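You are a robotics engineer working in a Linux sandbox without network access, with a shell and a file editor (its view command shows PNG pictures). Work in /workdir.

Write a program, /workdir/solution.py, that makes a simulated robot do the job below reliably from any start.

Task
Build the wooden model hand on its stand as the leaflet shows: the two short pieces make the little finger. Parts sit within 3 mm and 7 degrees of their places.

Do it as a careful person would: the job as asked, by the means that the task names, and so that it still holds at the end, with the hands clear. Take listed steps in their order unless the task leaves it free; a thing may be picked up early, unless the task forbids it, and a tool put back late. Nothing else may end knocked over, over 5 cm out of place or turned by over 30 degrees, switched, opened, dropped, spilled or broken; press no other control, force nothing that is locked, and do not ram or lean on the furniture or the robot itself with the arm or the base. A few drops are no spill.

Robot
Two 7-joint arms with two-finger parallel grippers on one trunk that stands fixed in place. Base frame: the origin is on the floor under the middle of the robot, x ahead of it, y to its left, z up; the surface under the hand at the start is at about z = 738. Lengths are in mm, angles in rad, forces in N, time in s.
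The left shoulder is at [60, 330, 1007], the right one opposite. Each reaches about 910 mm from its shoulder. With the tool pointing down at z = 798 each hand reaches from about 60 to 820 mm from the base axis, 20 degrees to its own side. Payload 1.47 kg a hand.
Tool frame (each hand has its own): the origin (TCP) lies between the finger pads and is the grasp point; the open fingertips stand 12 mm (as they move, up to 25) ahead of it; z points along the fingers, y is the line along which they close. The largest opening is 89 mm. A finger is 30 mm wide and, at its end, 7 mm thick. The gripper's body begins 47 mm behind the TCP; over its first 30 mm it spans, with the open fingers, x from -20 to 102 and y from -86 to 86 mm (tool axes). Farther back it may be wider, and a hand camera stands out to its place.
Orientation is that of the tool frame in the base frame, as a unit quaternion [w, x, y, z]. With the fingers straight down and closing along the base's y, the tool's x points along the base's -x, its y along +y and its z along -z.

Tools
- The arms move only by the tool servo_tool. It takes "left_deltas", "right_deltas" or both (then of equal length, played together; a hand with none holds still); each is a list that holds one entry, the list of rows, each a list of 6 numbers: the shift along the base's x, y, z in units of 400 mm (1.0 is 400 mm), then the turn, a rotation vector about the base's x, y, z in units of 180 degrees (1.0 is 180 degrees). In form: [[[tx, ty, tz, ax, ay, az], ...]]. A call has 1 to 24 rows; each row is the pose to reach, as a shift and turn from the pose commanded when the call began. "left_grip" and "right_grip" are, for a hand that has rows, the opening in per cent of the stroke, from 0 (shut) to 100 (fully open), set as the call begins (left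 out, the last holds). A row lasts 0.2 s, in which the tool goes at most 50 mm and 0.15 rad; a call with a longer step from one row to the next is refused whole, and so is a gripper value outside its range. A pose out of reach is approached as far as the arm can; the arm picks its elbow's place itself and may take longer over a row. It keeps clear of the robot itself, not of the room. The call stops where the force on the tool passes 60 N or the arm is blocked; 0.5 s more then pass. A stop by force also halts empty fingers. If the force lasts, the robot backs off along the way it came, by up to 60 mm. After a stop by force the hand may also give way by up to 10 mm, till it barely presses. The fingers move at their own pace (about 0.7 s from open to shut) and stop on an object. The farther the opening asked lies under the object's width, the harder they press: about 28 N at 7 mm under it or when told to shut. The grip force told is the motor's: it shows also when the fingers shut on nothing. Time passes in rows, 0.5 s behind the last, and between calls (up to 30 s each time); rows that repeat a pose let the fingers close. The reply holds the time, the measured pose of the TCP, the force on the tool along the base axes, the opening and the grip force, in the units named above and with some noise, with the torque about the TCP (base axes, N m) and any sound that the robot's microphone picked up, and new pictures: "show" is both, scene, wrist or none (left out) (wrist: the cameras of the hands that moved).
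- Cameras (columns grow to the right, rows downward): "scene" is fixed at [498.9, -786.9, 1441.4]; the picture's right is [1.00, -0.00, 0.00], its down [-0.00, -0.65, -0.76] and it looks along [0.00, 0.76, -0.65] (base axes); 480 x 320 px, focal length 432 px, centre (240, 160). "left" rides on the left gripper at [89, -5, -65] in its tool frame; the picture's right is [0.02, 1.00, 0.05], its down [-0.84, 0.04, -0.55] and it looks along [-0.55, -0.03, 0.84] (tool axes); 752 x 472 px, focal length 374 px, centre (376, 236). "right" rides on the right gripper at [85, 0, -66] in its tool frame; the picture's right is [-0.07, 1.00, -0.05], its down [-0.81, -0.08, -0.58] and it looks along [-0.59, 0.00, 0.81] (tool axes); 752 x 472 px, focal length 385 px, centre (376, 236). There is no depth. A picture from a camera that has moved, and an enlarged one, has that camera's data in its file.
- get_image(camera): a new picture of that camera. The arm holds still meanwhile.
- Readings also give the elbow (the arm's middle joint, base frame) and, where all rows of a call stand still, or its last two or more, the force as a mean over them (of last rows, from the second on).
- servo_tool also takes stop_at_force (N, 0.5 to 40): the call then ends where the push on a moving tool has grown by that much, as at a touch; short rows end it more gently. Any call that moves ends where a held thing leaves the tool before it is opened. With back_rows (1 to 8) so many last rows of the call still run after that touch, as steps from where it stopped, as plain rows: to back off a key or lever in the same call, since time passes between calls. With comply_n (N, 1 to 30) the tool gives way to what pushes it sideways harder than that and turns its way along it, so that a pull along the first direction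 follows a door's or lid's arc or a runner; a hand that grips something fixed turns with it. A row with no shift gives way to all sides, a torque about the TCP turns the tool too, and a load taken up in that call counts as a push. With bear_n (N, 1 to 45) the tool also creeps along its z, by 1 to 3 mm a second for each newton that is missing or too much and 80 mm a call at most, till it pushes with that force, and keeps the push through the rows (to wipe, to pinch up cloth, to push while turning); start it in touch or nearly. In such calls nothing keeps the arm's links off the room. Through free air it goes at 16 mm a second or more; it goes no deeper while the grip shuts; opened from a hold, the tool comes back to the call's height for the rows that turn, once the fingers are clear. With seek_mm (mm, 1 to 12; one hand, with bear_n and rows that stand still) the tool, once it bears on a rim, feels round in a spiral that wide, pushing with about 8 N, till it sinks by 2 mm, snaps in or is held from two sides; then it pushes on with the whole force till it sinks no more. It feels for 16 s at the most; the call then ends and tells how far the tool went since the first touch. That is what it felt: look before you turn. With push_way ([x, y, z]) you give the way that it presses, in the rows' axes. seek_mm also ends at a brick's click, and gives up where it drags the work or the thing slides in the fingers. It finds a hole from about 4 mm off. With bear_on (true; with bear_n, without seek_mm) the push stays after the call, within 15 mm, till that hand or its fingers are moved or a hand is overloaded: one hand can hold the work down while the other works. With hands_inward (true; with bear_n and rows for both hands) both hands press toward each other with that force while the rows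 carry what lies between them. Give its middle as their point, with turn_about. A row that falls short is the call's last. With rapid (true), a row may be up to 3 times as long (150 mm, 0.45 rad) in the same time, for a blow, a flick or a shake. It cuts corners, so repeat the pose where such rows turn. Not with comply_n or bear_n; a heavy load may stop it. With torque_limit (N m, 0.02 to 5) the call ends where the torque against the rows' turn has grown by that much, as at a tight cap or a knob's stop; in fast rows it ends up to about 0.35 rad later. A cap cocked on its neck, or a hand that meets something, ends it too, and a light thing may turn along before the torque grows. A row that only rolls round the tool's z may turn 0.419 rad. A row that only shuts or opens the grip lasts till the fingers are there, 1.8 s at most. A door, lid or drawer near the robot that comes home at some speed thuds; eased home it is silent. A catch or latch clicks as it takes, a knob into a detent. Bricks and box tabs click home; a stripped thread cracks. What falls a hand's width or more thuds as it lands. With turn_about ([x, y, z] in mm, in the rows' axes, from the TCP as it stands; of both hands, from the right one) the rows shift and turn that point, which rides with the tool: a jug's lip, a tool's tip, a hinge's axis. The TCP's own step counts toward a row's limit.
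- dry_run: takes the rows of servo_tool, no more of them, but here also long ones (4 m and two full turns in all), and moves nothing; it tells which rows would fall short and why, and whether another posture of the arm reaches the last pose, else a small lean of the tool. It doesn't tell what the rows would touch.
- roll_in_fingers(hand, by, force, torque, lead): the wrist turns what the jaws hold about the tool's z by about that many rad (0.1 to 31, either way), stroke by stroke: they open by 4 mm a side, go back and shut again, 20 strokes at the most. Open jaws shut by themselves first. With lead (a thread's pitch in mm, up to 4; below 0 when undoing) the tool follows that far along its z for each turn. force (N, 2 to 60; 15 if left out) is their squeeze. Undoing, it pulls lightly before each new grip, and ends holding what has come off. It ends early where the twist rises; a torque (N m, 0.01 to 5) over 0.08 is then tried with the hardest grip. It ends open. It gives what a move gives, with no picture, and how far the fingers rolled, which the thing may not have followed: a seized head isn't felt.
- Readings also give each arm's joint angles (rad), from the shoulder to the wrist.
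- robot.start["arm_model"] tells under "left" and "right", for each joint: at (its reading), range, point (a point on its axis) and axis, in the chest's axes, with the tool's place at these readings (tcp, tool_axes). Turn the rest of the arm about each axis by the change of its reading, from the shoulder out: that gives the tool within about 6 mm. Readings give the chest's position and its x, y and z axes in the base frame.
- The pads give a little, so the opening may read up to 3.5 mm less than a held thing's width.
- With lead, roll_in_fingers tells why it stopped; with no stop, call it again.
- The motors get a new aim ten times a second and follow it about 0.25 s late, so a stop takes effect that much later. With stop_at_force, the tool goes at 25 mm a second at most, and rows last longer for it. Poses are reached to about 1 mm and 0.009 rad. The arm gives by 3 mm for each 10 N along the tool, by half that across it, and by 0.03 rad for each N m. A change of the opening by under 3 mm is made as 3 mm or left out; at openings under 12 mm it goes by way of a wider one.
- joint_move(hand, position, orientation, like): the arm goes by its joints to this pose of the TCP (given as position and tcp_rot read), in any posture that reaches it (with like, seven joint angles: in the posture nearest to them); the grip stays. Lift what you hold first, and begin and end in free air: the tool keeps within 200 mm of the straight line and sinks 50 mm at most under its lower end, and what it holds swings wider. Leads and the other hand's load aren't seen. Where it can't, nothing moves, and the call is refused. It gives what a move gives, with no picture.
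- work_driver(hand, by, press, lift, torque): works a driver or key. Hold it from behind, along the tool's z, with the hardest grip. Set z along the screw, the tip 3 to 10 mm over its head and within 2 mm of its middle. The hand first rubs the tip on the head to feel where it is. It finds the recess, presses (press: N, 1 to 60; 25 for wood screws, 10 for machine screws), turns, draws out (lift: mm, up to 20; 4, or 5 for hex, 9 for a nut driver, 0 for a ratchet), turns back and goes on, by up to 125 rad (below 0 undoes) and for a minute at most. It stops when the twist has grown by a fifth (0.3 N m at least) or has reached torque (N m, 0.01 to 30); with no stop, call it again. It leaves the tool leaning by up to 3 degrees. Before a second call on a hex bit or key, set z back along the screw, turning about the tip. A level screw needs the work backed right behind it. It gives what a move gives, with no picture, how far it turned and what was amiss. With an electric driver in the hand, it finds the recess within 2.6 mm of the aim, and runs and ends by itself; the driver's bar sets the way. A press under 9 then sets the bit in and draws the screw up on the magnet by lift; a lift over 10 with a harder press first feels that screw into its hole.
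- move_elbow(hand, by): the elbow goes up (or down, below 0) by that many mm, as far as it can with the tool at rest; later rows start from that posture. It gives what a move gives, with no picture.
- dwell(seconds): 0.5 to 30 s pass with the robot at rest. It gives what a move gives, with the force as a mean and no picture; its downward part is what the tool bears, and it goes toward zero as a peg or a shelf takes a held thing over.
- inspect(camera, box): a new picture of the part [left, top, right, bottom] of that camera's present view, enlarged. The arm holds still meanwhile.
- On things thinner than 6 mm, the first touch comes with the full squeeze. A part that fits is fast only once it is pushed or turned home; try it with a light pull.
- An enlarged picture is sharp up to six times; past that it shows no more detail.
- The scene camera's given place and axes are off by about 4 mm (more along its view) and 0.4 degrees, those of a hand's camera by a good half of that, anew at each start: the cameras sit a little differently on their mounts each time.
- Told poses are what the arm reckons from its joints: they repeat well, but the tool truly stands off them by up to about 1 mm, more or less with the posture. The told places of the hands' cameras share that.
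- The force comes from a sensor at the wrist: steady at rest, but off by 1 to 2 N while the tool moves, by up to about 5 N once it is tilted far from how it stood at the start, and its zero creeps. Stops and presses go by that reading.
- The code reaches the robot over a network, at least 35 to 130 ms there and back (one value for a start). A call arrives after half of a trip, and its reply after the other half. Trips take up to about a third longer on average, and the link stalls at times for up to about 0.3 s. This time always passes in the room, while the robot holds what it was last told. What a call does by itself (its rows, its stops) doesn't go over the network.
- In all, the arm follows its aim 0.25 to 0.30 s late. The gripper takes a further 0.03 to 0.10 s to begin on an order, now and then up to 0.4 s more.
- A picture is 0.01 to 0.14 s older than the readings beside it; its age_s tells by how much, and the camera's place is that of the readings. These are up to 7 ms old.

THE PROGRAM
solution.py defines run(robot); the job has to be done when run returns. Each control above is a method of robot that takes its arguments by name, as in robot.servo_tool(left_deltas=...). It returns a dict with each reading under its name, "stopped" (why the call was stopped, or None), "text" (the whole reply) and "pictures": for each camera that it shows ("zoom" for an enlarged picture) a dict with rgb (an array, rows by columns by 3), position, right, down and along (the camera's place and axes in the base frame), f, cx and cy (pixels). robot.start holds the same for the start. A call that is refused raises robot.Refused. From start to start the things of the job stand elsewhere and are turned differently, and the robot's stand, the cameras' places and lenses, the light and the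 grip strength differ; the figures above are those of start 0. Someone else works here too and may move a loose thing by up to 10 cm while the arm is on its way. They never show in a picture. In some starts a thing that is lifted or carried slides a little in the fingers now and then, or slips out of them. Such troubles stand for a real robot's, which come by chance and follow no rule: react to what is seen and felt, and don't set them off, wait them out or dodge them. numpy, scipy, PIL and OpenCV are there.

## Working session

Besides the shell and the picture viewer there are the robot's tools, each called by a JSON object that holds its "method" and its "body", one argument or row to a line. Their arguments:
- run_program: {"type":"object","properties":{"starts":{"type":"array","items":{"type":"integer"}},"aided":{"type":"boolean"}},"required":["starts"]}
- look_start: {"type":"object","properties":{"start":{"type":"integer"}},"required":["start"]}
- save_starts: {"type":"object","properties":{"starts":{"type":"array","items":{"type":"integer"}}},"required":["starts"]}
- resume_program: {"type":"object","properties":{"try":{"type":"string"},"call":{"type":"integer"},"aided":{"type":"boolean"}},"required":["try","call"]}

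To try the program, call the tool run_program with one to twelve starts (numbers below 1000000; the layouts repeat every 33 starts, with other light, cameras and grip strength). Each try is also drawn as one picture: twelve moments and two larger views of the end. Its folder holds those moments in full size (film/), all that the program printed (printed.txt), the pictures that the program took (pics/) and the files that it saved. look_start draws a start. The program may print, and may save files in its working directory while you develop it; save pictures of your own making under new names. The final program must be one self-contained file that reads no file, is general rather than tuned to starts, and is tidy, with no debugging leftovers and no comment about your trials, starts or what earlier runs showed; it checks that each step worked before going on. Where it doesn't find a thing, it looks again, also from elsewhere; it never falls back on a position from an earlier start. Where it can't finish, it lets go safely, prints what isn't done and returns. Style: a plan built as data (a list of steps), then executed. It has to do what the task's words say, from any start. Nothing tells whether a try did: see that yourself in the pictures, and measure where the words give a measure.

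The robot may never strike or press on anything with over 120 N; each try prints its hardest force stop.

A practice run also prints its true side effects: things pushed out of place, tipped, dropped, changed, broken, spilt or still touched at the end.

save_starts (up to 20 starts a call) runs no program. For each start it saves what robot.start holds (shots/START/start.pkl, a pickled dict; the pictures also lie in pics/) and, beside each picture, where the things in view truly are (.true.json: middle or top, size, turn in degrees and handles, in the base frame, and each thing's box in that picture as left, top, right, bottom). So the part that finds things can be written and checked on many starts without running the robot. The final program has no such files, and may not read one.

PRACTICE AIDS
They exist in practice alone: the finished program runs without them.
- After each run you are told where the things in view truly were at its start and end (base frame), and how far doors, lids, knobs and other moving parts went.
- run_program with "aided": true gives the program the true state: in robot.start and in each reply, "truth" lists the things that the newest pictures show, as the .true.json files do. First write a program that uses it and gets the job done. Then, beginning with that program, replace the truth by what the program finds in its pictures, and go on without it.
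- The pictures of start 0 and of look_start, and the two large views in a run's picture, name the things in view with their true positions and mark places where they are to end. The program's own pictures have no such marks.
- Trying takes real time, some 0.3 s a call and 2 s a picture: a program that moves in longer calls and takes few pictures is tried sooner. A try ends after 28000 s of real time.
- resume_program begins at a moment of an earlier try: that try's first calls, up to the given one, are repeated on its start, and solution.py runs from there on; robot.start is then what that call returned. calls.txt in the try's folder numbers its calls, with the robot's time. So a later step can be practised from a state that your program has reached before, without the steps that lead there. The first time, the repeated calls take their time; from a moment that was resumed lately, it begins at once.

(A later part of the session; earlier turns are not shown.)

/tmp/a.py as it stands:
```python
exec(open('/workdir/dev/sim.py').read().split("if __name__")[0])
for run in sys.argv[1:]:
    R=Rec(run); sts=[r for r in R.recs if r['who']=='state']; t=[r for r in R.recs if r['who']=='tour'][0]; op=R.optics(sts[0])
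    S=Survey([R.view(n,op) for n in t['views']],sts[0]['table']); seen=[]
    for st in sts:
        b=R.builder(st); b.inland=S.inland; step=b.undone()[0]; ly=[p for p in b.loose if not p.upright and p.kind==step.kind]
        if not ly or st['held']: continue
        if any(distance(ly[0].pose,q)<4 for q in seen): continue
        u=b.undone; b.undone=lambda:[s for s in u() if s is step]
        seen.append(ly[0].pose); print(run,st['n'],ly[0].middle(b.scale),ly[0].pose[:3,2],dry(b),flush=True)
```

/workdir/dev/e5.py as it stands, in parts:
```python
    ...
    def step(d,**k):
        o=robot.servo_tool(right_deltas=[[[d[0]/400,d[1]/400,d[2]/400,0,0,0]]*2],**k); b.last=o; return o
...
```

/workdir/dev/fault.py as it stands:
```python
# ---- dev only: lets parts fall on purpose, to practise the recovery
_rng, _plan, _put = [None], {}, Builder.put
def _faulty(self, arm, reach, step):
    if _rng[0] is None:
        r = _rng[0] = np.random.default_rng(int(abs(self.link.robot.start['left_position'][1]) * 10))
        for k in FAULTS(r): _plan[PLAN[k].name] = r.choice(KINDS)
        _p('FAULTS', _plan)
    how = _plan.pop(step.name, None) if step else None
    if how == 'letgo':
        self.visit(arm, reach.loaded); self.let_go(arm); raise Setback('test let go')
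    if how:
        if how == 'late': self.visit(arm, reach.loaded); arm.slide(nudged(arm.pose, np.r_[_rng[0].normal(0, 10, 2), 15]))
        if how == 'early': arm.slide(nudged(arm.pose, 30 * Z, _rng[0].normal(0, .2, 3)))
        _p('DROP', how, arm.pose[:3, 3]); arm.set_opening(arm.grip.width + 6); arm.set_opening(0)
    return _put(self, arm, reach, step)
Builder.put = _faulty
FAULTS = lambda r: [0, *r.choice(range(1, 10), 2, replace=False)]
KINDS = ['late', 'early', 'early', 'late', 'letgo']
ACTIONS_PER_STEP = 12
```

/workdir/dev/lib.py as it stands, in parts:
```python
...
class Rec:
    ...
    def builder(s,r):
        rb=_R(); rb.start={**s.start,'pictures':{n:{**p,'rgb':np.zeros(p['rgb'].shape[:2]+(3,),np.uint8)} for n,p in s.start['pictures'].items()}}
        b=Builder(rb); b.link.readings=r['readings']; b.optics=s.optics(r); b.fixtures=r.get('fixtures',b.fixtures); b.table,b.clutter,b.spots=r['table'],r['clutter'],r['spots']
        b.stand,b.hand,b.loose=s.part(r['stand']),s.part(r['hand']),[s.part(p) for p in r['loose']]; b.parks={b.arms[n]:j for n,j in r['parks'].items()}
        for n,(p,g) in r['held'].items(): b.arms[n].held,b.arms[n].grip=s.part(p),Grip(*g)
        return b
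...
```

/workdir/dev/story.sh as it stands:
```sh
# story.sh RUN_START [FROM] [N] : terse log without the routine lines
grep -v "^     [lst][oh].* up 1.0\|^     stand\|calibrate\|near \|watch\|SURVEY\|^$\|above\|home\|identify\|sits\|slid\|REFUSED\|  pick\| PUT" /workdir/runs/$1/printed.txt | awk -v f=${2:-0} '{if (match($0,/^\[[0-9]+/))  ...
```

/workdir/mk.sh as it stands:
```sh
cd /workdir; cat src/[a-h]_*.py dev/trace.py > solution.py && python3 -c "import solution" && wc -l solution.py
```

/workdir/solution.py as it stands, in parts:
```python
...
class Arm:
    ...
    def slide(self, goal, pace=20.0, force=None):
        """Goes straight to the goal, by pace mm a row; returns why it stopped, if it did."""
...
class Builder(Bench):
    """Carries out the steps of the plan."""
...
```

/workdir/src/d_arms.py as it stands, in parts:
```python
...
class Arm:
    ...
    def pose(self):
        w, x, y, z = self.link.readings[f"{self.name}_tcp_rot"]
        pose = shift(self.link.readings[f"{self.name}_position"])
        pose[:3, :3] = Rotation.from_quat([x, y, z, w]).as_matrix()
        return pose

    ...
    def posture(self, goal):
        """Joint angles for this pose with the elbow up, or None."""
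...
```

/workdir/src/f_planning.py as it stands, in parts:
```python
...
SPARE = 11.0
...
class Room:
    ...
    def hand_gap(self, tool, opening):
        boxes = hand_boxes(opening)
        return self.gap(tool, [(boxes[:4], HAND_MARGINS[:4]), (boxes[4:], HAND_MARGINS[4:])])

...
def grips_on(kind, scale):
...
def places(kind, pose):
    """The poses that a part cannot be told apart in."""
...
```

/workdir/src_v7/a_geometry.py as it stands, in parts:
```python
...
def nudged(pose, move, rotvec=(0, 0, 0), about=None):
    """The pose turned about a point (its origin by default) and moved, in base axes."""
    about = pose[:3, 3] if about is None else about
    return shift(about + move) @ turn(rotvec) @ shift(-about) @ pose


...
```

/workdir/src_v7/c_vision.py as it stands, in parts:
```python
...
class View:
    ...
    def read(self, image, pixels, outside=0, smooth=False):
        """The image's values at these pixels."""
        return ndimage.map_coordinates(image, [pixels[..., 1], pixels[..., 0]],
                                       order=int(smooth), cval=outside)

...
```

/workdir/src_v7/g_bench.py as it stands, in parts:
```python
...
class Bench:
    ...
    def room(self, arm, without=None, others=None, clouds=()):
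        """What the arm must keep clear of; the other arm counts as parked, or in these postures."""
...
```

View /workdir/dev/sheet.png

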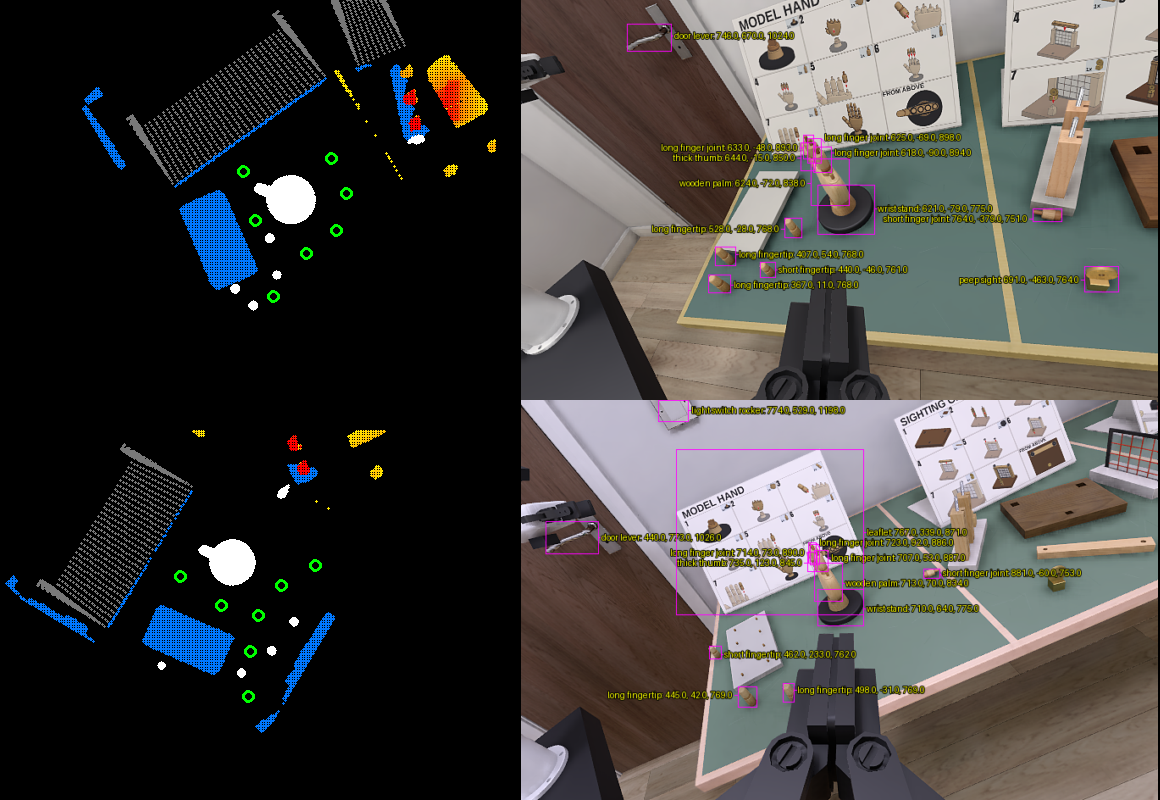

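```bash
cd /workdir && (timeout 400 python /tmp/a.py 032_start444 & timeout 400 python /tmp/a.py 031_start412; wait); python - <<'E'
exec(open('/workdir/dev/sim.py').read().split("if __name__")[0])
for run in ('032_start444','031_start412'):
  R=Rec(run); st=[r for r in R.recs if r['who']=='state'][-1]; b=R.builder(st); p=[p for p in b.loose if not p.upright][0]; arm=b.arms['right']; room=b.room(arm,p); out=[]
  for g in grips_on(p.kind,b.scale):
    for pl in places(p.kind,p.pose)[::3]:
        T=nudged(pl.pose@g.tool,g.dip*Z); gap=room.hand_gap(T,g.width+SPARE)
        if g.dip>=4: out.append((round(float(gap),1),round(g.width),T[:3,2].round(1).tolist(),arm.posture(T) is not None))
  print(*sorted([o for o in out if o[3]])[-4:],sep='\n'); print(sorted(out)[-2:])
E
```

```text
031_start412 158 [695.81 -68.41 755.63] [ 0.82 -0.57 -0.05] ok   2s j5 r90_/7.4s
little finger's joint: no grip on the short joint is in reach
031_start412 358 [877.   -58.64 752.74] [ 0.8  -0.6  -0.01] FAIL 2s j0 
little finger's joint: no grip on the short joint is in reach
032_start444 271 [ 765.5  -382.79  750.67] [-0.27  0.96  0.02] FAIL 8s j0 
(-1.7, 36, [0.4, 0.2, -0.9], True)
(-1.4, 36, [0.7, 0.2, -0.7], True)
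(-0.3, 16, [0.1, -0.4, -0.9], True)
(-0.2, 16, [-0.0, 0.1, -1.0], True)
[(-0.3, 16, [0.1, -0.4, -0.9], True), (-0.2, 16, [-0.0, 0.1, -1.0], True)]

[(6.2, 15, [0.3, -0.2, -0.9], False), (6.3, 15, [0.3, -0.2, -0.9], False)]
```

```bash
cd /workdir && (timeout 3000 python dev/sim.py $(seq 0 16) > /tmp/sa.txt 2>&1 &) ; (timeout 3000 python dev/sim.py $(seq 17 32) > /tmp/sb.txt 2>&1 &) ; sh mk.sh; cat dev/fault.py >> solution.py; cat >> solution.py <<'E'
KINDS=['low']; FAULTS=lambda r:[5,9]; ACTIONS_PER_STEP=24
_f2=Builder.put
def _low(self, arm, reach, step):
    if step and _plan.get(step.name)=='low':
        arm.slide(nudged(arm.pose, -35 * Z, 0.3*arm.pose[:3,0]))
    return _f2(self, arm, reach, step)
Builder.put=_low
E
python -c "import ast;ast.parse(open('solution.py').read())"
```

```text
2227 solution.py
```

{"method": "run_program", "body": {
  "starts": [469,467,471,478,481,484,487,490]
}}

```text
start 469: the program ran to its end; ended at 1025 s after 613 calls; force stops 0; side effects: none; picture: runs/033_start469/film.png
truly, at the start (base frame, mm): wrist stand middle [624.0, 70.0, 768.0], turned -33.0 degrees; wooden palm middle [842.0, 26.0, 783.0], turned -50.0 degrees; long finger joint middle [487.0, -44.0, 761.0], turned 115.0 degrees; long fingertip middle [478.0, 36.0, 762.0], turned 167.0 degrees; long finger joint middle [463.0, 170.0, 772.0], turned 98.0 degrees; long fingertip middle [584.0, -26.0, 762.0], turned 20.0 degrees; long finger joint middle [648.0, -28.0, 761.0], turned 34.0 degrees; long fingertip middle [722.0, 102.0, 762.0], turned -125.0 degrees; short finger joint middle [526.0, -91.0, 755.0], turned -5.0 degrees; short fingertip middle [541.0, 270.0, 756.0], turned 176.0 degrees; thick thumb middle [769.0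, -183.0, 765.0], turned -19.0 degrees; peg board middle [418.0, 131.0, 747.0], turned -29.0 degrees; leaflet middle [783.0, 265.0, 862.0], turned -34.0 degrees
truly, at the end (base frame, mm): wrist stand middle [624.0, 70.0, 768.0], turned -33.0 degrees; wooden palm middle [618.0, 74.0, 827.0], turned -33.0 degrees; long finger joint middle [598.0, 87.0, 878.0], turned 133.0 degrees; long fingertip middle [615.0, 75.0, 917.0], turned 163.0 degrees; long finger joint middle [633.0, 64.0, 879.0], turned 72.0 degrees; long fingertip middle [598.0, 87.0, 912.0], turned 14.0 degrees; long finger joint middle [615.0, 75.0, 883.0], turned 2.0 degrees; long fingertip middle [633.0, 64.0, 913.0], turned -127.0 degrees; short finger joint middle [650.0, 53.0, 868.0], turned 116.0 degrees; short fingertip middle [650.0, 53.0, 890.0], turned 84.0 degrees; thick thumb middle [571.0, 104.0, 838.0], turned -20.0 degrees; light switch rocker middle [767.0, 507.0, 1191.0], turned to 7.0 degrees (shut -7.0, open 7.0); door lever middle [461.0, 784.0, 1019.0], turned to -0.0 degrees (shut 0.0, open 40.0)
truly, parts that move: door lever turns from 0 (shut) to 40 (open) degrees: -0 at the start, -0 to -0 on the way, -0 at the end; light switch rocker turns from -7 (shut) to 7 (open) degrees: 7 at the start, 7 to 7 on the way, 7 at the end

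start 467: the program ran to its end; ended at 776 s after 518 calls; force stops 0; side effects: none; picture: runs/033_start467/film.png
truly, at the start (base frame, mm): wrist stand middle [769.0, 13.0, 769.0], turned -52.0 degrees; wooden palm middle [614.0, -112.0, 786.0], turned 153.0 degrees; long finger joint middle [503.0, 190.0, 762.0], turned -150.0 degrees; long fingertip middle [440.0, 126.0, 763.0], turned -80.0 degrees; long finger joint middle [676.0, -28.0, 762.0], turned -23.0 degrees; long fingertip middle [570.0, 276.0, 763.0], turned -29.0 degrees; long finger joint middle [666.0, 222.0, 762.0], turned 49.0 degrees; long fingertip middle [753.0, 147.0, 763.0], turned 144.0 degrees; short finger joint middle [585.0, 170.0, 768.0], turned -123.0 degrees; short fingertip middle [611.0, 297.0, 756.0], turned -100.0 degrees; thick thumb middle [669.0, -179.0, 766.0], turned 14.0 degrees; peg board middle [549.0, 100.0, 748.0], turned -51.0 degrees
truly, at the end (base frame, mm): wrist stand middle [847.0, -40.0, 769.0], turned -49.0 degrees; wooden palm middle [853.0, -46.0, 831.0], turned 132.0 degrees; long finger joint middle [855.0, -48.0, 890.0], turned -123.0 degrees; long fingertip middle [869.0, -64.0, 921.0], turned -113.0 degrees; long finger joint middle [869.0, -64.0, 885.0], turned -55.0 degrees; long fingertip middle [841.0, -32.0, 922.0], turned -92.0 degrees; long finger joint middle [841.0, -32.0, 886.0], turned -14.0 degrees; long fingertip middle [855.0, -48.0, 926.0], turned 125.0 degrees; short finger joint middle [826.0, -16.0, 874.0], turned -163.0 degrees; short fingertip middle [826.0, -16.0, 897.0], turned 79.0 degrees; thick thumb middle [893.0, -90.0, 842.0], turned 54.0 degrees; door lever middle [618.0, 753.0, 1019.0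], turned to -0.0 degrees (shut 0.0, open 40.0); light switch rocker middle [900.0, 451.0, 1191.0], turned to 7.0 degrees (shut -7.0, open 7.0)
truly, parts that move: door lever turns from 0 (shut) to 40 (open) degrees: -0 at the start, -0 to -0 on the way, -0 at the end; light switch rocker turns from -7 (shut) to 7 (open) degrees: 7 at the start, 7 to 7 on the way, 7 at the end

start 471: the program ran to its end; ended at 970 s after 624 calls; force stops 0; side effects: none; picture: runs/033_start471/film.png
truly, at the start (base frame, mm): wrist stand middle [596.0, 461.0, 764.0], turned -105.0 degrees; wooden palm middle [732.0, 466.0, 781.0], turned 78.0 degrees; long finger joint middle [328.0, 505.0, 756.0], turned 178.0 degrees; long fingertip middle [429.0, 485.0, 770.0], turned 46.0 degrees; long finger joint middle [552.0, 256.0, 756.0], turned 117.0 degrees; long fingertip middle [616.0, 353.0, 757.0], turned -175.0 degrees; long finger joint middle [357.0, 276.0, 756.0], turned 15.0 degrees; long fingertip middle [311.0, 472.0, 757.0], turned 121.0 degrees; short finger joint middle [478.0, 334.0, 750.0], turned -77.0 degrees; short fingertip middle [443.0, 370.0, 739.0], turned 50.0 degrees; thick thumb middle [819.0, 514.0, 761.0], turned 135.0 degrees; peg board middle [375.0, 439.0, 742.0], turned -23.0 degrees; leaflet middle [571.0, 683.0, 867.0], turned -10.0 degrees; peep sight middle [854.0, 155.0, 755.0], turned 21.0 degrees
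truly, at the end (base frame, mm): wrist stand middle [596.0, 461.0, 764.0], turned -105.0 degrees; wooden palm middle [594.0, 454.0, 828.0], turned 76.0 degrees; long finger joint middle [599.0, 472.0, 884.0], turned -1.0 degrees; long fingertip middle [588.0, 429.0, 920.0], turned 77.0 degrees; long finger joint middle [588.0, 429.0, 883.0], turned -151.0 degrees; long fingertip middle [594.0, 451.0, 926.0], turned -175.0 degrees; long finger joint middle [594.0, 451.0, 889.0], turned 1.0 degrees; long fingertip middle [600.0, 472.0, 921.0], turned -74.0 degrees; short finger joint middle [604.0, 494.0, 872.0], turned -123.0 degrees; short fingertip middle [605.0, 494.0, 896.0], turned 136.0 degrees; thick thumb middle [580.0, 395.0, 840.0], turned 97.0 degrees; peg board middle [375.0, 439.0, 742.0], turned -23.0 degrees; leaflet middle [571.0, 683.0, 867.0], turned -10.0 degrees; light switch rocker middle [488.0, 874.0, 1185.0], turned to 7.0 degrees (shut -7.0, open 7.0)
truly, parts that move: light switch rocker turns from -7 (shut) to 7 (open) degrees: 7 at the start, 7 to 7 on the way, 7 at the end; door lever turns from 0 (shut) to 40 (open) degrees: -0 at the start, -0 to -0 on the way, -0 at the end

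start 478: the program ran to its end; ended at 1517 s after 841 calls; force stops 0; side effects: none; picture: runs/033_start478/film.png
truly, at the start (base frame, mm): wrist stand middle [710.0, 64.0, 775.0], turned 67.0 degrees; wooden palm middle [862.0, -56.0, 790.0], turned 37.0 degrees; long finger joint middle [481.0, 149.0, 779.0], turned -98.0 degrees; long fingertip middle [498.0, -31.0, 769.0], turned -5.0 degrees; long finger joint middle [580.0, 118.0, 768.0], turned 6.0 degrees; long fingertip middle [445.0, 42.0, 769.0], turned -164.0 degrees; long finger joint middle [656.0, 226.0, 768.0], turned 98.0 degrees; long fingertip middle [568.0, -84.0, 769.0], turned 126.0 degrees; short finger joint middle [616.0, 93.0, 762.0], turned 76.0 degrees; short fingertip middle [462.0, 233.0, 762.0], turned 174.0 degrees; thick thumb middle [661.0, -50.0, 772.0], turned 48.0 degrees; peg board middle [524.0, 171.0, 754.0], turned -23.0 degrees; leaflet middle [767.0, 339.0, 871.0], turned -31.0 degrees
truly, at the end (base frame, mm): wrist stand middle [710.0, 64.0, 775.0], turned 67.0 degrees; wooden palm middle [713.0, 70.0, 834.0], turned -112.0 degrees; long finger joint middle [714.0, 73.0, 890.0], turned -44.0 degrees; long fingertip middle [722.0, 92.0, 920.0], turned -51.0 degrees; long finger joint middle [706.0, 54.0, 887.0], turned -61.0 degrees; long fingertip middle [714.0, 74.0, 925.0], turned 174.0 degrees; long finger joint middle [722.0, 93.0, 886.0], turned 47.0 degrees; long fingertip middle [706.0, 54.0, 921.0], turned 136.0 degrees; short finger joint middle [699.0, 35.0, 875.0], turned -49.0 degrees; short fingertip middle [699.0, 35.0, 897.0], turned 144.0 degrees; thick thumb middle [734.0, 123.0, 845.0], turned 122.0 degrees;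 door lever middle [440.0, 773.0, 1026.0], turned to -0.0 degrees (shut 0.0, open 40.0); light switch rocker middle [774.0, 529.0, 1198.0], turned to 7.0 degrees (shut -7.0, open 7.0); leaflet middle [767.0, 339.0, 871.0], turned -31.0 degrees
truly, parts that move: light switch rocker turns from -7 (shut) to 7 (open) degrees: 7 at the start, 7 to 7 on the way, 7 at the end; door lever turns from 0 (shut) to 40 (open) degrees: -0 at the start, -0 to -0 on the way, -0 at the end

start 481: the program ran to its end; ended at 752 s after 499 calls; force stops 0; side effects: none; picture: runs/033_start481/film.png
truly, at the start (base frame, mm): wrist stand middle [710.0, -211.0, 772.0], turned 105.0 degrees; wooden palm middle [861.0, -277.0, 787.0], turned -130.0 degrees; long finger joint middle [643.0, 160.0, 765.0], turned -50.0 degrees; long fingertip middle [538.0, 116.0, 766.0], turned 137.0 degrees; long finger joint middle [682.0, -2.0, 765.0], turned 137.0 degrees; long fingertip middle [582.0, -196.0, 766.0], turned -114.0 degrees; long finger joint middle [537.0, -210.0, 765.0], turned 130.0 degrees; long fingertip middle [569.0, 128.0, 766.0], turned -167.0 degrees; short finger joint middle [524.0, -264.0, 760.0], turned 138.0 degrees; short fingertip middle [424.0, -175.0, 760.0], turned 97.0 degrees; thick thumb middle [728.0, -21.0, 769.0], turned 158.0 degrees; peg board middle [484.0, -74.0, 752.0], turned -26.0 degrees
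truly, at the end (base frame, mm): wrist stand middle [710.0, -211.0, 772.0], turned 105.0 degrees; wooden palm middle [708.0, -204.0, 830.0], turned -76.0 degrees; long finger joint middle [713.0, -220.0, 881.0], turned -171.0 degrees; long fingertip middle [713.0, -220.0, 915.0], turned 17.0 degrees; long finger joint middle [702.0, -181.0, 880.0], turned 61.0 degrees; long fingertip middle [703.0, -181.0, 914.0], turned -160.0 degrees; long finger joint middle [707.0, -201.0, 885.0], turned 40.0 degrees; long fingertip middle [707.0, -201.0, 918.0], turned 87.0 degrees; short finger joint middle [718.0, -240.0, 870.0], turned 0.0 degrees; short fingertip middle [718.0, -240.0, 892.0], turned -162.0 degrees; thick thumb middle [695.0, -150.0, 840.0], turned 163.0 degrees; door lever middle [722.0, 608.0, 1024.0], turned to -0.0 degrees (shut 0.0, open 40.0); grooved post middle [749.0, -452.0, 826.0], turned -66.0 degrees
truly, parts that move: door lever turns from 0 (shut) to 40 (open) degrees: -0 at the start, -0 to -0 on the way, -0 at the end; door turns from 0 (shut) to 100 (open) degrees: 0 at the start, 0 to 0 on the way, 0 at the end

start 484: the program ran to its end; ended at 1894 s after 1099 calls; force stops 0; side effects: mh tip3 on the floor; picture: runs/033_start484/film.png
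truly, at the start (base frame, mm): wrist stand middle [650.0, 63.0, 776.0], turned -8.0 degrees; wooden palm middle [783.0, -6.0, 794.0], turned 106.0 degrees; long finger joint middle [468.0, -23.0, 768.0], turned -123.0 degrees; long fingertip middle [531.0, -38.0, 769.0], turned 70.0 degrees; long finger joint middle [509.0, 62.0, 768.0], turned 51.0 degrees; long fingertip middle [600.0, -99.0, 769.0], turned -128.0 degrees; long finger joint middle [407.0, -3.0, 768.0], turned -65.0 degrees; long fingertip middle [680.0, -64.0, 769.0], turned 135.0 degrees; short finger joint middle [653.0, -115.0, 762.0], turned -81.0 degrees; short fingertip middle [387.0, 91.0, 762.0], turned -44.0 degrees; thick thumb middle [539.0, -108.0, 773.0], turned 59.0 degrees; peg board middle [497.0, 205.0, 753.0], turned -50.0 degrees
truly, at the end (base frame, mm): wrist stand middle [650.0, 63.0, 776.0], turned -8.0 degrees; wooden palm middle [658.0, 63.0, 842.0], turned 171.0 degrees; long finger joint middle [662.0, 62.0, 905.0], turned -87.0 degrees; long fingertip middle [662.0, 61.0, 943.0], turned 106.0 degrees; long finger joint middle [685.0, 58.0, 900.0], turned 41.0 degrees; long fingertip middle [684.0, 58.0, 938.0], turned -137.0 degrees; long finger joint middle [639.0, 66.0, 901.0], turned -29.0 degrees; long fingertip middle [639.0, 66.0, 939.0], turned 156.0 degrees; short finger joint middle [616.0, 69.0, 888.0], turned -108.0 degrees; thick thumb middle [720.0, 53.0, 854.0], turned 56.0 degrees; door lever middle [569.0, 782.0, 1024.0], turned to -0.0 degrees (shut 0.0, open 40.0); peg board middle [497.0, 205.0, 753.0], turned -50.0 degrees
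truly, parts that move: door lever turns from 0 (shut) to 40 (open) degrees: -0 at the start, -0 to -0 on the way, -0 at the end; light switch rocker turns from -7 (shut) to 7 (open) degrees: 7 at the start, 7 to 7 on the way, 7 at the end

start 487: the program ran to its end; ended at 761 s after 478 calls; force stops 0; side effects: none; picture: runs/033_start487/film.png
truly, at the start (base frame, mm): wrist stand middle [700.0, 2.0, 763.0], turned -120.0 degrees; wooden palm middle [578.0, -174.0, 780.0], turned 121.0 degrees; long finger joint middle [540.0, 4.0, 756.0], turned 6.0 degrees; long fingertip middle [786.0, -91.0, 757.0], turned -149.0 degrees; long finger joint middle [562.0, 208.0, 756.0], turned 21.0 degrees; long fingertip middle [564.0, -87.0, 757.0], turned -35.0 degrees; long finger joint middle [403.0, -11.0, 756.0], turned 131.0 degrees; long fingertip middle [458.0, -52.0, 757.0], turned -69.0 degrees; short finger joint middle [609.0, 229.0, 750.0], turned -25.0 degrees; short fingertip middle [578.0, -14.0, 751.0], turned 85.0 degrees; thick thumb middle [674.0, -167.0, 760.0], turned 114.0 degrees; peg board middle [544.0, 91.0, 742.0], turned -56.0 degrees
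truly, at the end (base frame, mm): wrist stand middle [700.0, 2.0, 763.0], turned -120.0 degrees; wooden palm middle [704.0, 9.0, 825.0], turned -118.0 degrees; long finger joint middle [695.0, -8.0, 880.0], turned -9.0 degrees; long fingertip middle [705.0, 12.0, 919.0], turned -102.0 degrees; long finger joint middle [716.0, 31.0, 879.0], turned -67.0 degrees; long fingertip middle [695.0, -8.0, 915.0], turned -18.0 degrees; long finger joint middle [705.0, 12.0, 884.0], turned 119.0 degrees; long fingertip middle [716.0, 31.0, 914.0], turned -82.0 degrees; short finger joint middle [685.0, -26.0, 868.0], turned -119.0 degrees; short fingertip middle [685.0, -26.0, 891.0], turned -66.0 degrees; thick thumb middle [732.0, 61.0, 836.0], turned 123.0 degrees; door lever middle [735.0, 688.0, 1013.0], turned to -0.0 degrees (shut 0.0, open 40.0)
truly, parts that move: door lever turns from 0 (shut) to 40 (open) degrees: -0 at the start, -0 to -0 on the way, -0 at the end

start 490: the program ran to its end; ended at 759 s after 478 calls; force stops 0; side effects: none; picture: runs/033_start490/film.png
truly, at the start (base frame, mm): wrist stand middle [716.0, -100.0, 771.0], turned 77.0 degrees; wooden palm middle [717.0, -372.0, 787.0], turned 86.0 degrees; long finger joint middle [624.0, -279.0, 764.0], turned -159.0 degrees; long fingertip middle [572.0, -101.0, 765.0], turned 139.0 degrees; long finger joint middle [444.0, -84.0, 764.0], turned -21.0 degrees; long fingertip middle [598.0, 174.0, 765.0], turned -6.0 degrees; long finger joint middle [745.0, -214.0, 764.0], turned -126.0 degrees; long fingertip middle [628.0, 117.0, 765.0], turned 24.0 degrees; short finger joint middle [693.0, -308.0, 758.0], turned 174.0 degrees; short fingertip middle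 [501.0, -72.0, 770.0], turned -165.0 degrees; thick thumb middle [584.0, -187.0, 768.0], turned 51.0 degrees; peg board middle [539.0, 15.0, 750.0], turned -52.0 degrees
truly, at the end (base frame, mm): wrist stand middle [716.0, -100.0, 771.0], turned 77.0 degrees; wooden palm middle [717.0, -93.0, 831.0], turned -103.0 degrees; long finger joint middle [713.0, -111.0, 884.0], turned -81.0 degrees; long fingertip middle [714.0, -110.0, 919.0], turned 172.0 degrees; long finger joint middle [723.0, -69.0, 883.0], turned -35.0 degrees; long fingertip middle [723.0, -69.0, 918.0], turned -48.0 degrees; long finger joint middle [718.0, -90.0, 888.0], turned -64.0 degrees; long fingertip middle [718.0, -89.0, 923.0], turned 57.0 degrees; short finger joint middle [709.0, -131.0, 873.0], turned -147.0 degrees; short fingertip middle [709.0, -131.0, 896.0], turned 32.0 degrees; thick thumb middle [730.0, -36.0, 842.0], turned 33.0 degrees; door lever middle [650.0, 640.0, 1022.0], turned to -0.0 degrees (shut 0.0, open 40.0); door middle [453.0, 851.0, 1000.0], turned to 0.0 degrees (shut 0.0, open 100.0)
truly, parts that move: door lever turns from 0 (shut) to 40 (open) degrees: -0 at the start, -0 to -0 on the way, -0 at the end; door turns from 0 (shut) to 100 (open) degrees: 0 at the start, 0 to 0 on the way, 0 at the end
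```

```bash
cd /workdir && cat src/[a-h]_*.py > solution.py; cp -r src src_v8; cut -c1-12 /tmp/sa.txt /tmp/sb.txt | tr '\n' ' '; for s in 478 484; do echo == $s; n=$(grep -m1 DROP runs/033_start$s/printed.txt | sed -E 's/^\[([0-9]+).*/\1/'); sh dev/story.sh 033_start$s $n 400 | grep -v "sight \| palm \[\|index\|middle\|ring f\|long tip" | head -44; done
```

```text
0 ok   23s j 1 ok   63s j 2 ok   70s j 3 ok   48s j 4 ok   46s j 5 ok   55s j 6 ok   50s j 7 ok   55s j 8 ok   47s j 9 ok   44s j 10 ok   45s  11 ok   65s  12 ok   40s  13 ok   61s  14 ok   32s  15 ok   59s  16 ok   105s 17 ok   51s  18 ok   107s 19 ok   51s  20 ok   47s  21 ok   53s  22 ok   68s  23 ok   32s  24 ok   57s  25 ok   65s  26 ok   57s  27 ok   49s  28 ok   50s  29 ok   61s  30 ok   29s  31 ok   22s  32 ok   30s  == 478
[497] DROP low [ 693. -138.6 821.6]
little finger's joint: the short joint is no longer in the fingers
 short joint [ 730. -203. 754.] up -0.0 yaw 52 m1.26 s0.78
[534] CHOOSE little finger's joint right [ 721. -196. 755.] cost 2.9+1.6+1.4 z[ 1. -0. -0.] to [692. 20. 881.]
[544] grasp r short joint 0.91 e51 d[-0.3 0.5 -0.2] r[0.3 0.4 0.1]
[545] STOP servo_tool 2.5: F
[548] STOP joint_move None stopped (right hand): the held thing left the tool; the commanded pose is now the measured on
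[548] SOUND heard: thud
little finger's joint: the short joint is no longer in the fingers
[583] CHOOSE little finger's joint right [ 548. -131. 746.] cost 1.0+0.8+2.3 z[ 0.34 -0. -0.94] to [694. 25. 888.]
[593] grasp r short joint 0.87 e40 d[-0.4 -0.1 -0.1] r[ 0. -0. 0.]
[617] NOTE 0.3 mm 0.0 deg
[653] NOTE 0.7 mm 0.4 deg
[683] NOTE 0.3 mm 0.1 deg
[711] NOTE 0.2 mm 0.1 deg
[711] CHOOSE little finger's tip right [461. 231. 745.] cost 1.0+0.1+1.5 z[ 0.87 -0. -0.5 ] to [692. 18. 914.]
[722] grasp r short tip 0.91 e35 d[ 0.3 0.1 -0.3] r[0. 0. 0.]
[725] DROP low [452.3 216.3 823.8]
little finger's tip: the short tip is no longer in the fingers
 short tip [442. 161. 753.] up -0.0 yaw 76 m1.28 s0.83
[764] CHOOSE little finger's tip right [426. 165. 753.] cost 2.5+1.2+0.9 z[ 0.87 -0. 0.5 ] to [484. -7. 773.]
[774] grasp r short tip 0.86 e48 d[-0.7 0.5 -0.9] r[ 0. 0. -0.]
[775] STOP servo_tool 2.5: F
[788] STOP servo_tool 3: F
[790] CHOOSE little finger's tip right [484. 9. 753.] cost 1.3+0.3+0.9 z[-1. -0. -0.] to [694. 21. 904.]
[800] grasp r short tip 0.93 e48 d[-0. 0. -0.4] r[-0.5 -0. 0. ]
[801] STOP servo_tool 2.5: F
[831] NOTE 0.5 mm 0.2 deg
The hand is built.
[839] END
== 484
[234] DROP low [ 642.1 -118.4 820.5]
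little finger's joint: the short joint is no longer in the fingers
 short joint [639. -63. 753.] up -0.0 yaw -141 m1.24 s0.77
[271] CHOOSE little finger's joint right [647. -74. 753.] cost 2.5+0.5+0.7 z[-1. -0. -0.] to [601. 71. 894.]
[281] grasp r short joint 0.77 e42 d[ 0.1 -0.2 -0.6] r[0.4 0.3 0. ]
[308] NOTE 0.0 mm 0.2 deg
[342] NOTE 0.6 mm 0.4 deg
[372] NOTE 0.8 mm 0.9 deg
[402] NOTE 0.4 mm 1.5 deg
[402] CHOOSE little finger's tip left [388. 91. 744.] cost 0.0+0.0+1.4 z[ 0. -0. -1.] to [613. 69. 934.]
[412] grasp l short tip 0.91 e51 d[-0.3 0.2 -1.1] r[-0. -0. -0.]
[415] DROP low [385.4 91. 830.1]
[417] SOUND heard: thud, thud, thud, thud
little finger's tip: the short tip is no longer in the fingers
little finger's tip: no short tip is in sight
little finger's tip: no short tip is in sight
little finger's tip: no short tip is in sight
little finger's tip: no short tip is in sight
little finger's tip: no short tip is in sight
little finger's tip: no short tip is in sight
little finger's tip: no short tip is in sight
little finger's tip: no short tip is in sight
little finger's tip: no short tip is in sight
little finger's tip: no short tip is in sight
little finger's tip: no short tip is in sight
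Not done: little finger's tip
[1099] END
```

```bash
cd /workdir && sh dev/story.sh 033_start478 0 400 | grep -v "sight \| palm \[" | head -50; python dev/sum.py 033 | cut -c1-200
```

```text
[53] CHOOSE palm right [868. -52. 746.] cost 0.8+1.1+0.1 z[ 0.87 -0. -0.5 ] to [570. 0. 807.]
[63] grasp r palm 0.94 e113 d[ 0.2 -0.2 -0.3] r[ 0. -0. 0.1]
[65] FAULTS {"little finger's joint": np.str_('low'), "little finger's tip": np.str_('low')}
[76] STOP servo_tool 4: F
[77] STOP servo_tool 3: F
[79] CHOOSE palm left [584. 0. 746.] cost 5.7+0.2+2.3 z[ 0.3 0.17 -0.94] to [713. 78. 896.]
[91] grasp l palm 0.87 e84 d[ 0. -0. -0.2] r[-0. -0. -0.1]
[94] STOP joint_move None stopped (left hand): the held thing left the tool; the commanded pose is now the measured one
palm: the palm is no longer in the fingers
[123] CHOOSE palm left [581. 152. 745.] cost 0.2+0.4+0.0 z[ 0. -0. -1.] to [444. -16. 788.]
[133] grasp l long joint 0.93 e65 d[0. 0.5 0.1] r[-0. 0. 0.]
[149] CHOOSE palm right [628. 97. 746.] cost 2.1+0.9+0.0 z[ 0.34 -0. -0.94] to [ 703. -136. 785.]
[160] grasp r short joint 0.88 e36 d[-0.1 -0.1 0. ] r[-0. -0. -0.]
[175] CHOOSE palm left [600. 38. 762.] cost 0.1+0.6+0.6 z[ 0.22 0.97 -0.11] to [601. 134. 776.]
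palm: the palm had to be pushed into the open
[214] CHOOSE palm right [568. -85. 746.] cost 0.0+0.0+0.0 z[ 0. -0. -1.] to [388. 20. 789.]
[224] grasp r long tip 0.94 e61 d[-0. 0.3 -0.1] r[-0. -0. -0.]
[239] CHOOSE palm right [498. -32. 746.] cost 0.0+0.0+0.0 z[ 0. -0. -1.] to [ 632. -120. 789.]
[249] grasp r long tip 0.94 e62 d[-0.2 -0.1 -0. ] r[ 0. -0. 0.]
[262] STOP servo_tool 3: F
[264] CHOOSE palm left [571. -16. 761.] cost 0.1+0.5+0.5 z[ 0.14 0.99 -0.08] to [485. 50. 776.]
palm: the palm had to be pushed into the open
[302] CHOOSE palm right [616. -38. 765.] cost 8.0+0.6+2.0 z[ 0. 1. -0.] to [699. 79. 886.]
[312] grasp r palm 0.56 e18 d[-0.5 -0.3 0.5] r[-0.2 0.3 -0.5]
[313] STOP servo_tool 2.5: F
[337] NOTE 0.6 mm 0.4 deg
[337] CHOOSE thumb left [661. -51. 746.] cost 0.2+0.0+0.3 z[ 0.64 -0. -0.77] to [729. 128. 865.]
[349] grasp l thumb 0.94 e56 d[-0.2 -0.2 0.2] r[-0. 0. 0.]
[377] NOTE 0.4 mm 1.7 deg
[377] CHOOSE index finger's joint left [655. 225. 745.] cost 0.3+0.0+0.3 z[ 0.64 -0. -0.77] to [718. 100. 901.]
[389] grasp l long joint 0.89 e52 d[-0.4 0. 0.2] r[-0. -0. -0.]
[407] NOTE 0.4 mm 0.1 deg
[407] CHOOSE middle finger's joint right [479. 149. 757.] cost 0.9+0.2+1.0 z[ 0.87 -0. -0.5 ] to [709. 60. 906.]
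[420] grasp r long joint 0.81 e45 d[-0.1 -0.2 -0.3] r[-0. -0. -0.]
[444] NOTE 0.4 mm 0.3 deg
[444] CHOOSE ring finger's joint right [444. -18. 746.] cost 0.7+0.1+1.3 z[ 0.64 -0. -0.77] to [700. 39. 900.]
[456] grasp r long joint 0.90 e44 d[ 0. -0. 0.] r[ 0. 0. -0.]
[480] NOTE 0.4 mm 0.3 deg
[480] CHOOSE little finger's joint right [ 704. -137. 746.] cost 1.0+0.6+2.2 z[ 0.34 -0. -0.94] to [694. 24. 889.]
[493] grasp r short joint 0.83 e40 d[-0.1 0.2 -0. ] r[ 0. -0. -0.]
[497] DROP low [ 693. -138.6 821.6]
little finger's joint: the short joint is no longer in the fingers
 short joint [ 730. -203. 754.] up -0.0 yaw 52 m1.26 s0.78
[534] CHOOSE little finger's joint right [ 721. -196. 755.] cost 2.9+1.6+1.4 z[ 1. -0. -0.] to [692. 20. 881.]
[544] grasp r short joint 0.91 e51 d[-0.3 0.5 -0.2] r[0.3 0.4 0.1]
[545] STOP servo_tool 2.5: F
[548] STOP joint_move None stopped (right hand): the held thing left the tool; the commanded pose is now the measured on
[548] SOUND heard: thud
little finger's joint: the short joint is no longer in the fingers
[583] CHOOSE little finger's joint right [ 548. -131. 746.] cost 1.0+0.8+2.3 z[ 0.34 -0. -0.94] to [694. 25. 888.]
== 033_start467 [516 t776 c191] END The hand is built. | surveys 4 merit 1.12 id 0.86@298 pick 0.00@0 held 0.55@317 base 0.71@141 sits 0.02@462 rests 0 watch 5
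     palm: the stand is no longer where it was
     [225 t382 c127]   REFUSED joint_move was refused: it found no way there; nothing moved left [652.4, 218.5, 861.6] [0.218, 0.354, 0
     little finger's joint: the short joint is no longer in the fingers
     [302 t487 c143]   STOP servo_tool 2.5 stopped in row 16 (left hand): force
     [399 t614 c162]   REFUSED joint_move was refused: it found no way there; nothing moved left [550.8, 265.7, 853.1] [0.408, 0.148, -
     little finger's tip: the short tip is no longer in the fingers
     [481 t733 c188]   STOP servo_tool 2.5 stopped in row 12 (left hand): force
     [494 t751 c189]   STOP servo_tool 7 stopped in row 11 (left hand): force
== 033_start469 [611 t1025 c294] END The hand is built. | surveys 3 merit 1.26 id 0.88@133 pick 0.00@0 held 0.55@299 base 0.82@76 sits 0.03@267 rests 4 watch 6
     little finger's joint: the short joint is no longer in the fingers
     [306 t556 c188]   STOP servo_tool 3 stopped in row 6 (left hand): force
     [323 t587 c196]   REFUSED joint_move was refused: it found no way there; nothing moved right [495.5, -67.0, 846.3] [0.079, 0.33, 0
     [335 t603 c197]   STOP servo_tool 3 stopped in row 5 (right hand): force
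     little finger's tip: the short tip is no longer in the fingers
     [521 t858 c244]   STOP servo_tool 2.5 stopped in row 13 (left hand): force
     [535 t892 c258]   STOP servo_tool 3 stopped in row 5 (left hand): force
     [548 t919 c270]   STOP servo_tool 2.5 stopped in row 9 (left hand): force
     [550 t923 c275]   REFUSED joint_move was refused: it found no way there; nothing moved left [495.0, -24.5, 848.4] [0.883, 0.822, -
== 033_start471 [624 t970 c244] END The hand is built. | surveys 4 merit 1.21 id 0.79@170 pick 0.00@0 held 0.70@358 base 0.77@151 sits 0.00@531 rests 5 watch 4
     little finger's joint: the short joint is no longer in the fingers
     [251 t406 c117]   STOP servo_tool 2.5 stopped in row 12 (left hand): force
     [264 t422 c119]   STOP servo_tool 3 stopped in row 5 (left hand): force
     little finger's joint: the short joint is no longer where it was
     [319 t532 c157]   STOP servo_tool 2.5 stopped in row 3 (left hand): force
     [333 t550 c158]   STOP servo_tool 3 stopped in row 6 (left hand): force
     [466 t717 c186]   STOP servo_tool 2.5 stopped in row 10 (left hand): force
     [484 t736 c187]   STOP servo_tool 3 stopped in row 6 (left hand): force
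     little finger's tip: the short tip is no longer in the fingers
     ... 13 [585 t907 c232]   STOP servo_tool 3 stopped in row 6 (left hand): the force on the tool changed by as much as was asked; the commanded pose now lies on the row's line, as far along as the 
== 033_start478 [839 t1517 c539] END The hand is built. | surveys 7 merit 1.19 id 0.68@309 pick 0.00@0 held 0.41@318 base 0.80@330 sits 0.05@580 rests 6 watch 11
     [76 t182 c86]   STOP servo_tool 4 stopped in row 5 (right hand): force
     [77 t184 c86]   STOP servo_tool 3 stopped in row 5 (right hand): force
     [94 t256 c133]   STOP joint_move None stopped (left hand): the held thing left the tool; the commanded pose is now the measured on
     palm: the palm is no longer in the fingers
     palm: the palm had to be pushed into the open
     [262 t633 c324]   STOP servo_tool 3 stopped in row 5 (right hand): force
     palm: the palm had to be pushed into the open
     [313 t771 c393]   STOP servo_tool 2.5 stopped in row 14 (right hand): force
     [318 t775 c413]   REFUSED joint_move was refused: it found no way there; nothing moved right [579.9, 55.4, 852.4] [0.66, 0.735, 0.
     ... 19 [801 t1454 c522]   STOP servo_tool 2.5 stopped in row 14 (right hand): the force on the tool changed by as much as was asked; the commanded pose now lies on the row's line, as far along as
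== 033_start481 [499 t752 c176] END The hand is built. | surveys 3 merit 1.27 id 0.84@181 pick 0.00@0 held 0.57@477 base 0.75@343 sits 0.02@425 rests 1 watch 5
     little finger's joint: the short joint is no longer in the fingers
     [260 t408 c113]   STOP servo_tool 2.5 stopped in row 9 (right hand): force
     little finger's tip: the short tip is no longer in the fingers
     [439 t653 c156]   STOP servo_tool 2.5 stopped in row 11 (right hand): force
     [452 t673 c162]   STOP servo_tool 3 stopped in row 6 (right hand): force
     [465 t692 c164]   STOP servo_tool 2.5 stopped in row 10 (right hand): force
== 033_start484 [1099 t1894 c558] END Not done: little finger's tip | surveys 13 merit 1.24 id 0.82@278 pick 0.00@0 held 0.54@301 base 0.70@80 sits 0.13@269 rests 0 watch 17
     little finger's joint: the short joint is no longer in the fingers
     [417 t665 c226]   SOUND heard: thud, thud, thud, thud
     little finger's tip: the short tip is no longer in the fingers
     little finger's tip: no short tip is in sight
     little finger's tip: no short tip is in sight
     little finger's tip: no short tip is in sight
     little finger's tip: no short tip is in sight
     little finger's tip: no short tip is in sight
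     little finger's tip: no short tip is in sight
     ... 14 little finger's tip: no short tip is in sight
== 033_start487 [478 t761 c196] END The hand is built. | surveys 3 merit 1.14 id 0.75@280 pick 0.00@0 held 0.71@132 base 0.74@104 sits 0.13@263 rests 0 watch 4
     [197 t343 c116]   STOP servo_tool 7 stopped in row 9 (right hand): force
     little finger's joint: the short joint is no longer in the fingers
     little finger's tip: the short tip is no longer in the fingers
     [453 t723 c194]   STOP servo_tool 2.5 stopped in row 16 (right hand): force
== 033_start490 [478 t759 c189] END The hand is built. | surveys 3 merit 1.33 id 0.80@275 pick 0.00@0 held 0.66@140 base 0.77@72 sits 0.07@439 rests 0 watch 7
     [199 t352 c120]   STOP servo_tool 7 stopped in row 9 (right hand): force
     little finger's joint: the short joint is no longer in the fingers
     little finger's tip: the short tip is no longer in the fingers
     [453 t719 c187]   STOP servo_tool 2.5 stopped in row 11 (right hand): force
```

```bash
cd /workdir && python - <<'E'
import glob,re,collections
tot=collections.Counter(); sl=collections.Counter()
for f in sorted(glob.glob('runs/0[123]*/printed.txt')):
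    last=None; drop=False
    for l in open(f):
        m=re.search(r'CHOOSE (.*) (left|right) .* cost ([0-9.]+)',l)
        if m:
            k=m[1].split()[-1]; c=float(m[3]); last=(('palm' if k=='palm' else 'thumb' if k=='thumb' else 'piece'),min(int(c),3)); tot[last]+=1; drop=False; ll=l
        if 'DROP' in l: drop=True
        if 'no longer in the fingers' in l and not drop and last: sl[last]+=1; print(f[5:18],re.sub(' +',' ',ll)[:150].strip())
for k in sorted(tot): print(k,sl[k],'/',tot[k])
E
```

```text
019_start218/ [282 t399 c116] CHOOSE middle finger's tip left [532. 252. 730.] cost 0.0+0.0+1.1 tcp[ 3.5 0. 43.2] z[ 0. -0. -1.] to [611. 142. 935.]
019_start218/ [375 t532 c145] CHOOSE middle finger's tip left [425. 86. 729.] cost 0.0+0.0+1.1 tcp[ 3.5 0. 43.2] z[ 0. -0. -1.] to [610. 141. 934.]
019_start218/ [446 t646 c169] CHOOSE middle finger's tip left [466. 83. 729.] cost 0.0+0.0+1.1 tcp[-3.5 0. 43.2] z[ 0. -0. -1.] to [610. 141. 934.]
020_start208/ [84 t168 c63] CHOOSE thumb right [555. -93. 745.] cost 0.2+0.0+0.6 tcp[-9. 0. 45.6] z[ 0.64 -0. -0.77] to [672. 67. 867.]
020_start215/ [296 t433 c86] CHOOSE ring finger's tip left [545. 204. 740.] cost 0.4+0.0+1.0 tcp[-11.1 0. 50.5] z[ 0.34 -0. -0.94] to [591. 15. 950.]
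020_start218/ [437 t700 c225] CHOOSE ring finger's tip left [425. 86. 730.] cost 0.0+0.0+1.2 tcp[ 3.5 0. 43.2] z[ 0. -0. -1.] to [598. 159. 930.]
022_start293/ [292 t445 c128] CHOOSE index finger's tip right [455. -46. 746.] cost 0.1+0.0+0.3 tcp[-4.1 0. 43. ] z[ 0.34 -0. -0.94] to [610. -19. 941.]
023_start305/ [550 t816 c186] CHOOSE little finger's tip right [ 553. -289. 745.] cost 0.5+0.0+1.1 tcp[ 7. 0. 34.1] z[ 0. -0. -1.] to [643. -74. 914.]
023_start305/ [698 t1045 c233] CHOOSE little finger's tip right [695. 72. 754.] cost 2.8+0.8+0.7 tcp[24.6 0. 27.8] z[-0.87 -0. -0.5 ] to [629. -64. 907.]
025_start337/ [58 t98 c54] CHOOSE palm left [846. 20. 739.] cost 0.9+1.0+0.9 tcp[-19.8 0. 50.8] z[ 0.87 -0. -0.5 ] to [608. 81. 833.]
026_start331/ [144 t301 c162] CHOOSE palm right [818. -5. 757.] cost 7.3+0.2+1.6 tcp[-11.7 -18.8 112.3] z[ 0. 0.97 -0.26] to [562. -79. 896.]
026_start344/ [139 t309 c156] CHOOSE palm right [ 488. -316. 766.] cost 7.2+1.0+0.2 tcp[-11.7 16.3 111.2] z[-0. -0.97 -0.26] to [ 593. -121. 905.]
026_start344/ [181 t402 c198] CHOOSE palm right [ 482. -318. 767.] cost 7.2+0.8+0.2 tcp[-11.7 16.3 111.2] z[-0. -0.97 -0.26] to [ 593. -121. 905.]
026_start344/ [225 t501 c243] CHOOSE palm right [ 478. -319. 767.] cost 7.2+0.7+0.2 tcp[-11.7 16.3 111.2] z[-0. -0.97 -0.26] to [ 593. -121. 905.]
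026_start344/ [268 t598 c290] CHOOSE palm right [ 475. -315. 767.] cost 7.2+0.5+0.2 tcp[-11.7 16.3 111.2] z[-0. -0.97 -0.26] to [ 593. -121. 905.]
026_start344/ [312 t699 c336] CHOOSE palm right [ 475. -319. 767.] cost 7.2+0.7+0.2 tcp[-11.7 16.3 111.2] z[-0. -0.97 -0.26] to [ 593. -121. 905.]
026_start344/ [356 t797 c379] CHOOSE palm right [ 487. -323. 766.] cost 7.2+0.8+0.2 tcp[-11.7 16.3 111.2] z[-0. -0.97 -0.26] to [ 593. -121. 905.]
026_start344/ [398 t892 c419] CHOOSE palm right [ 486. -315. 767.] cost 7.3+0.3+0.5 tcp[-11.7 18.8 112. ] z[-0. -0.97 -0.26] to [364. -57. 857.]
026_start344/ [442 t992 c464] CHOOSE palm right [ 492. -321. 767.] cost 7.3+0.3+0.4 tcp[-11.7 18.8 112. ] z[-0. -0.97 -0.26] to [372. -69. 857.]
026_start344/ [485 t1091 c505] CHOOSE palm right [ 497. -306. 767.] cost 7.2+0.7+0.2 tcp[-11.7 16.3 111.2] z[-0. -0.97 -0.26] to [ 593. -121. 905.]
029_start379/ [97 t175 c71] CHOOSE thumb right [659. -49. 745.] cost 0.1+0.0+0.2 tcp[-4.1 0. 45.3] z[ 0.34 -0. -0.94] to [681. -9. 857.]
029_start379/ [146 t244 c88] CHOOSE thumb left [704. -78. 757.] cost 2.5+0.9+0.2 tcp[-20.1 0. 20.3] z[ 0.87 -0. 0.5 ] to [588. 10. 774.]
030_start394/ [48 t80 c25] CHOOSE palm left [863. 149. 737.] cost 7.1+0.7+0.6 tcp[-23.8 7. 117.1] z[ 0.75 -0.43 -0.5 ] to [388. 177. 904.]
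032_start441/ [350 t550 c144] CHOOSE index finger's tip left [600. 78. 751.] cost 1.2+1.0+1.4 tcp[16. 0. 27.7] z[-1. -0. -0.] to [353. -88. 919.]
033_start478/ [79 t187 c109] CHOOSE palm left [584. 0. 746.] cost 5.7+0.2+2.3 tcp[-14. -2. 106.8] z[ 0.3 0.17 -0.94] to [713. 78. 896.]
033_start478/ [534 t1083 c460] CHOOSE little finger's joint right [ 721. -196. 755.] cost 2.9+1.6+1.4 tcp[-16. 0. 24.] z[ 1. -0. -0.] to [692. 20. 881.]
('palm', 0) 1 / 127
('palm', 1) 0 / 1
('palm', 2) 0 / 3
('palm', 3) 12 / 74
('piece', 0) 7 / 793
('piece', 1) 1 / 82
('piece', 2) 2 / 43
('piece', 3) 0 / 6
('thumb', 0) 2 / 115
('thumb', 1) 0 / 6
('thumb', 2) 1 / 2
('thumb', 3) 0 / 2
```

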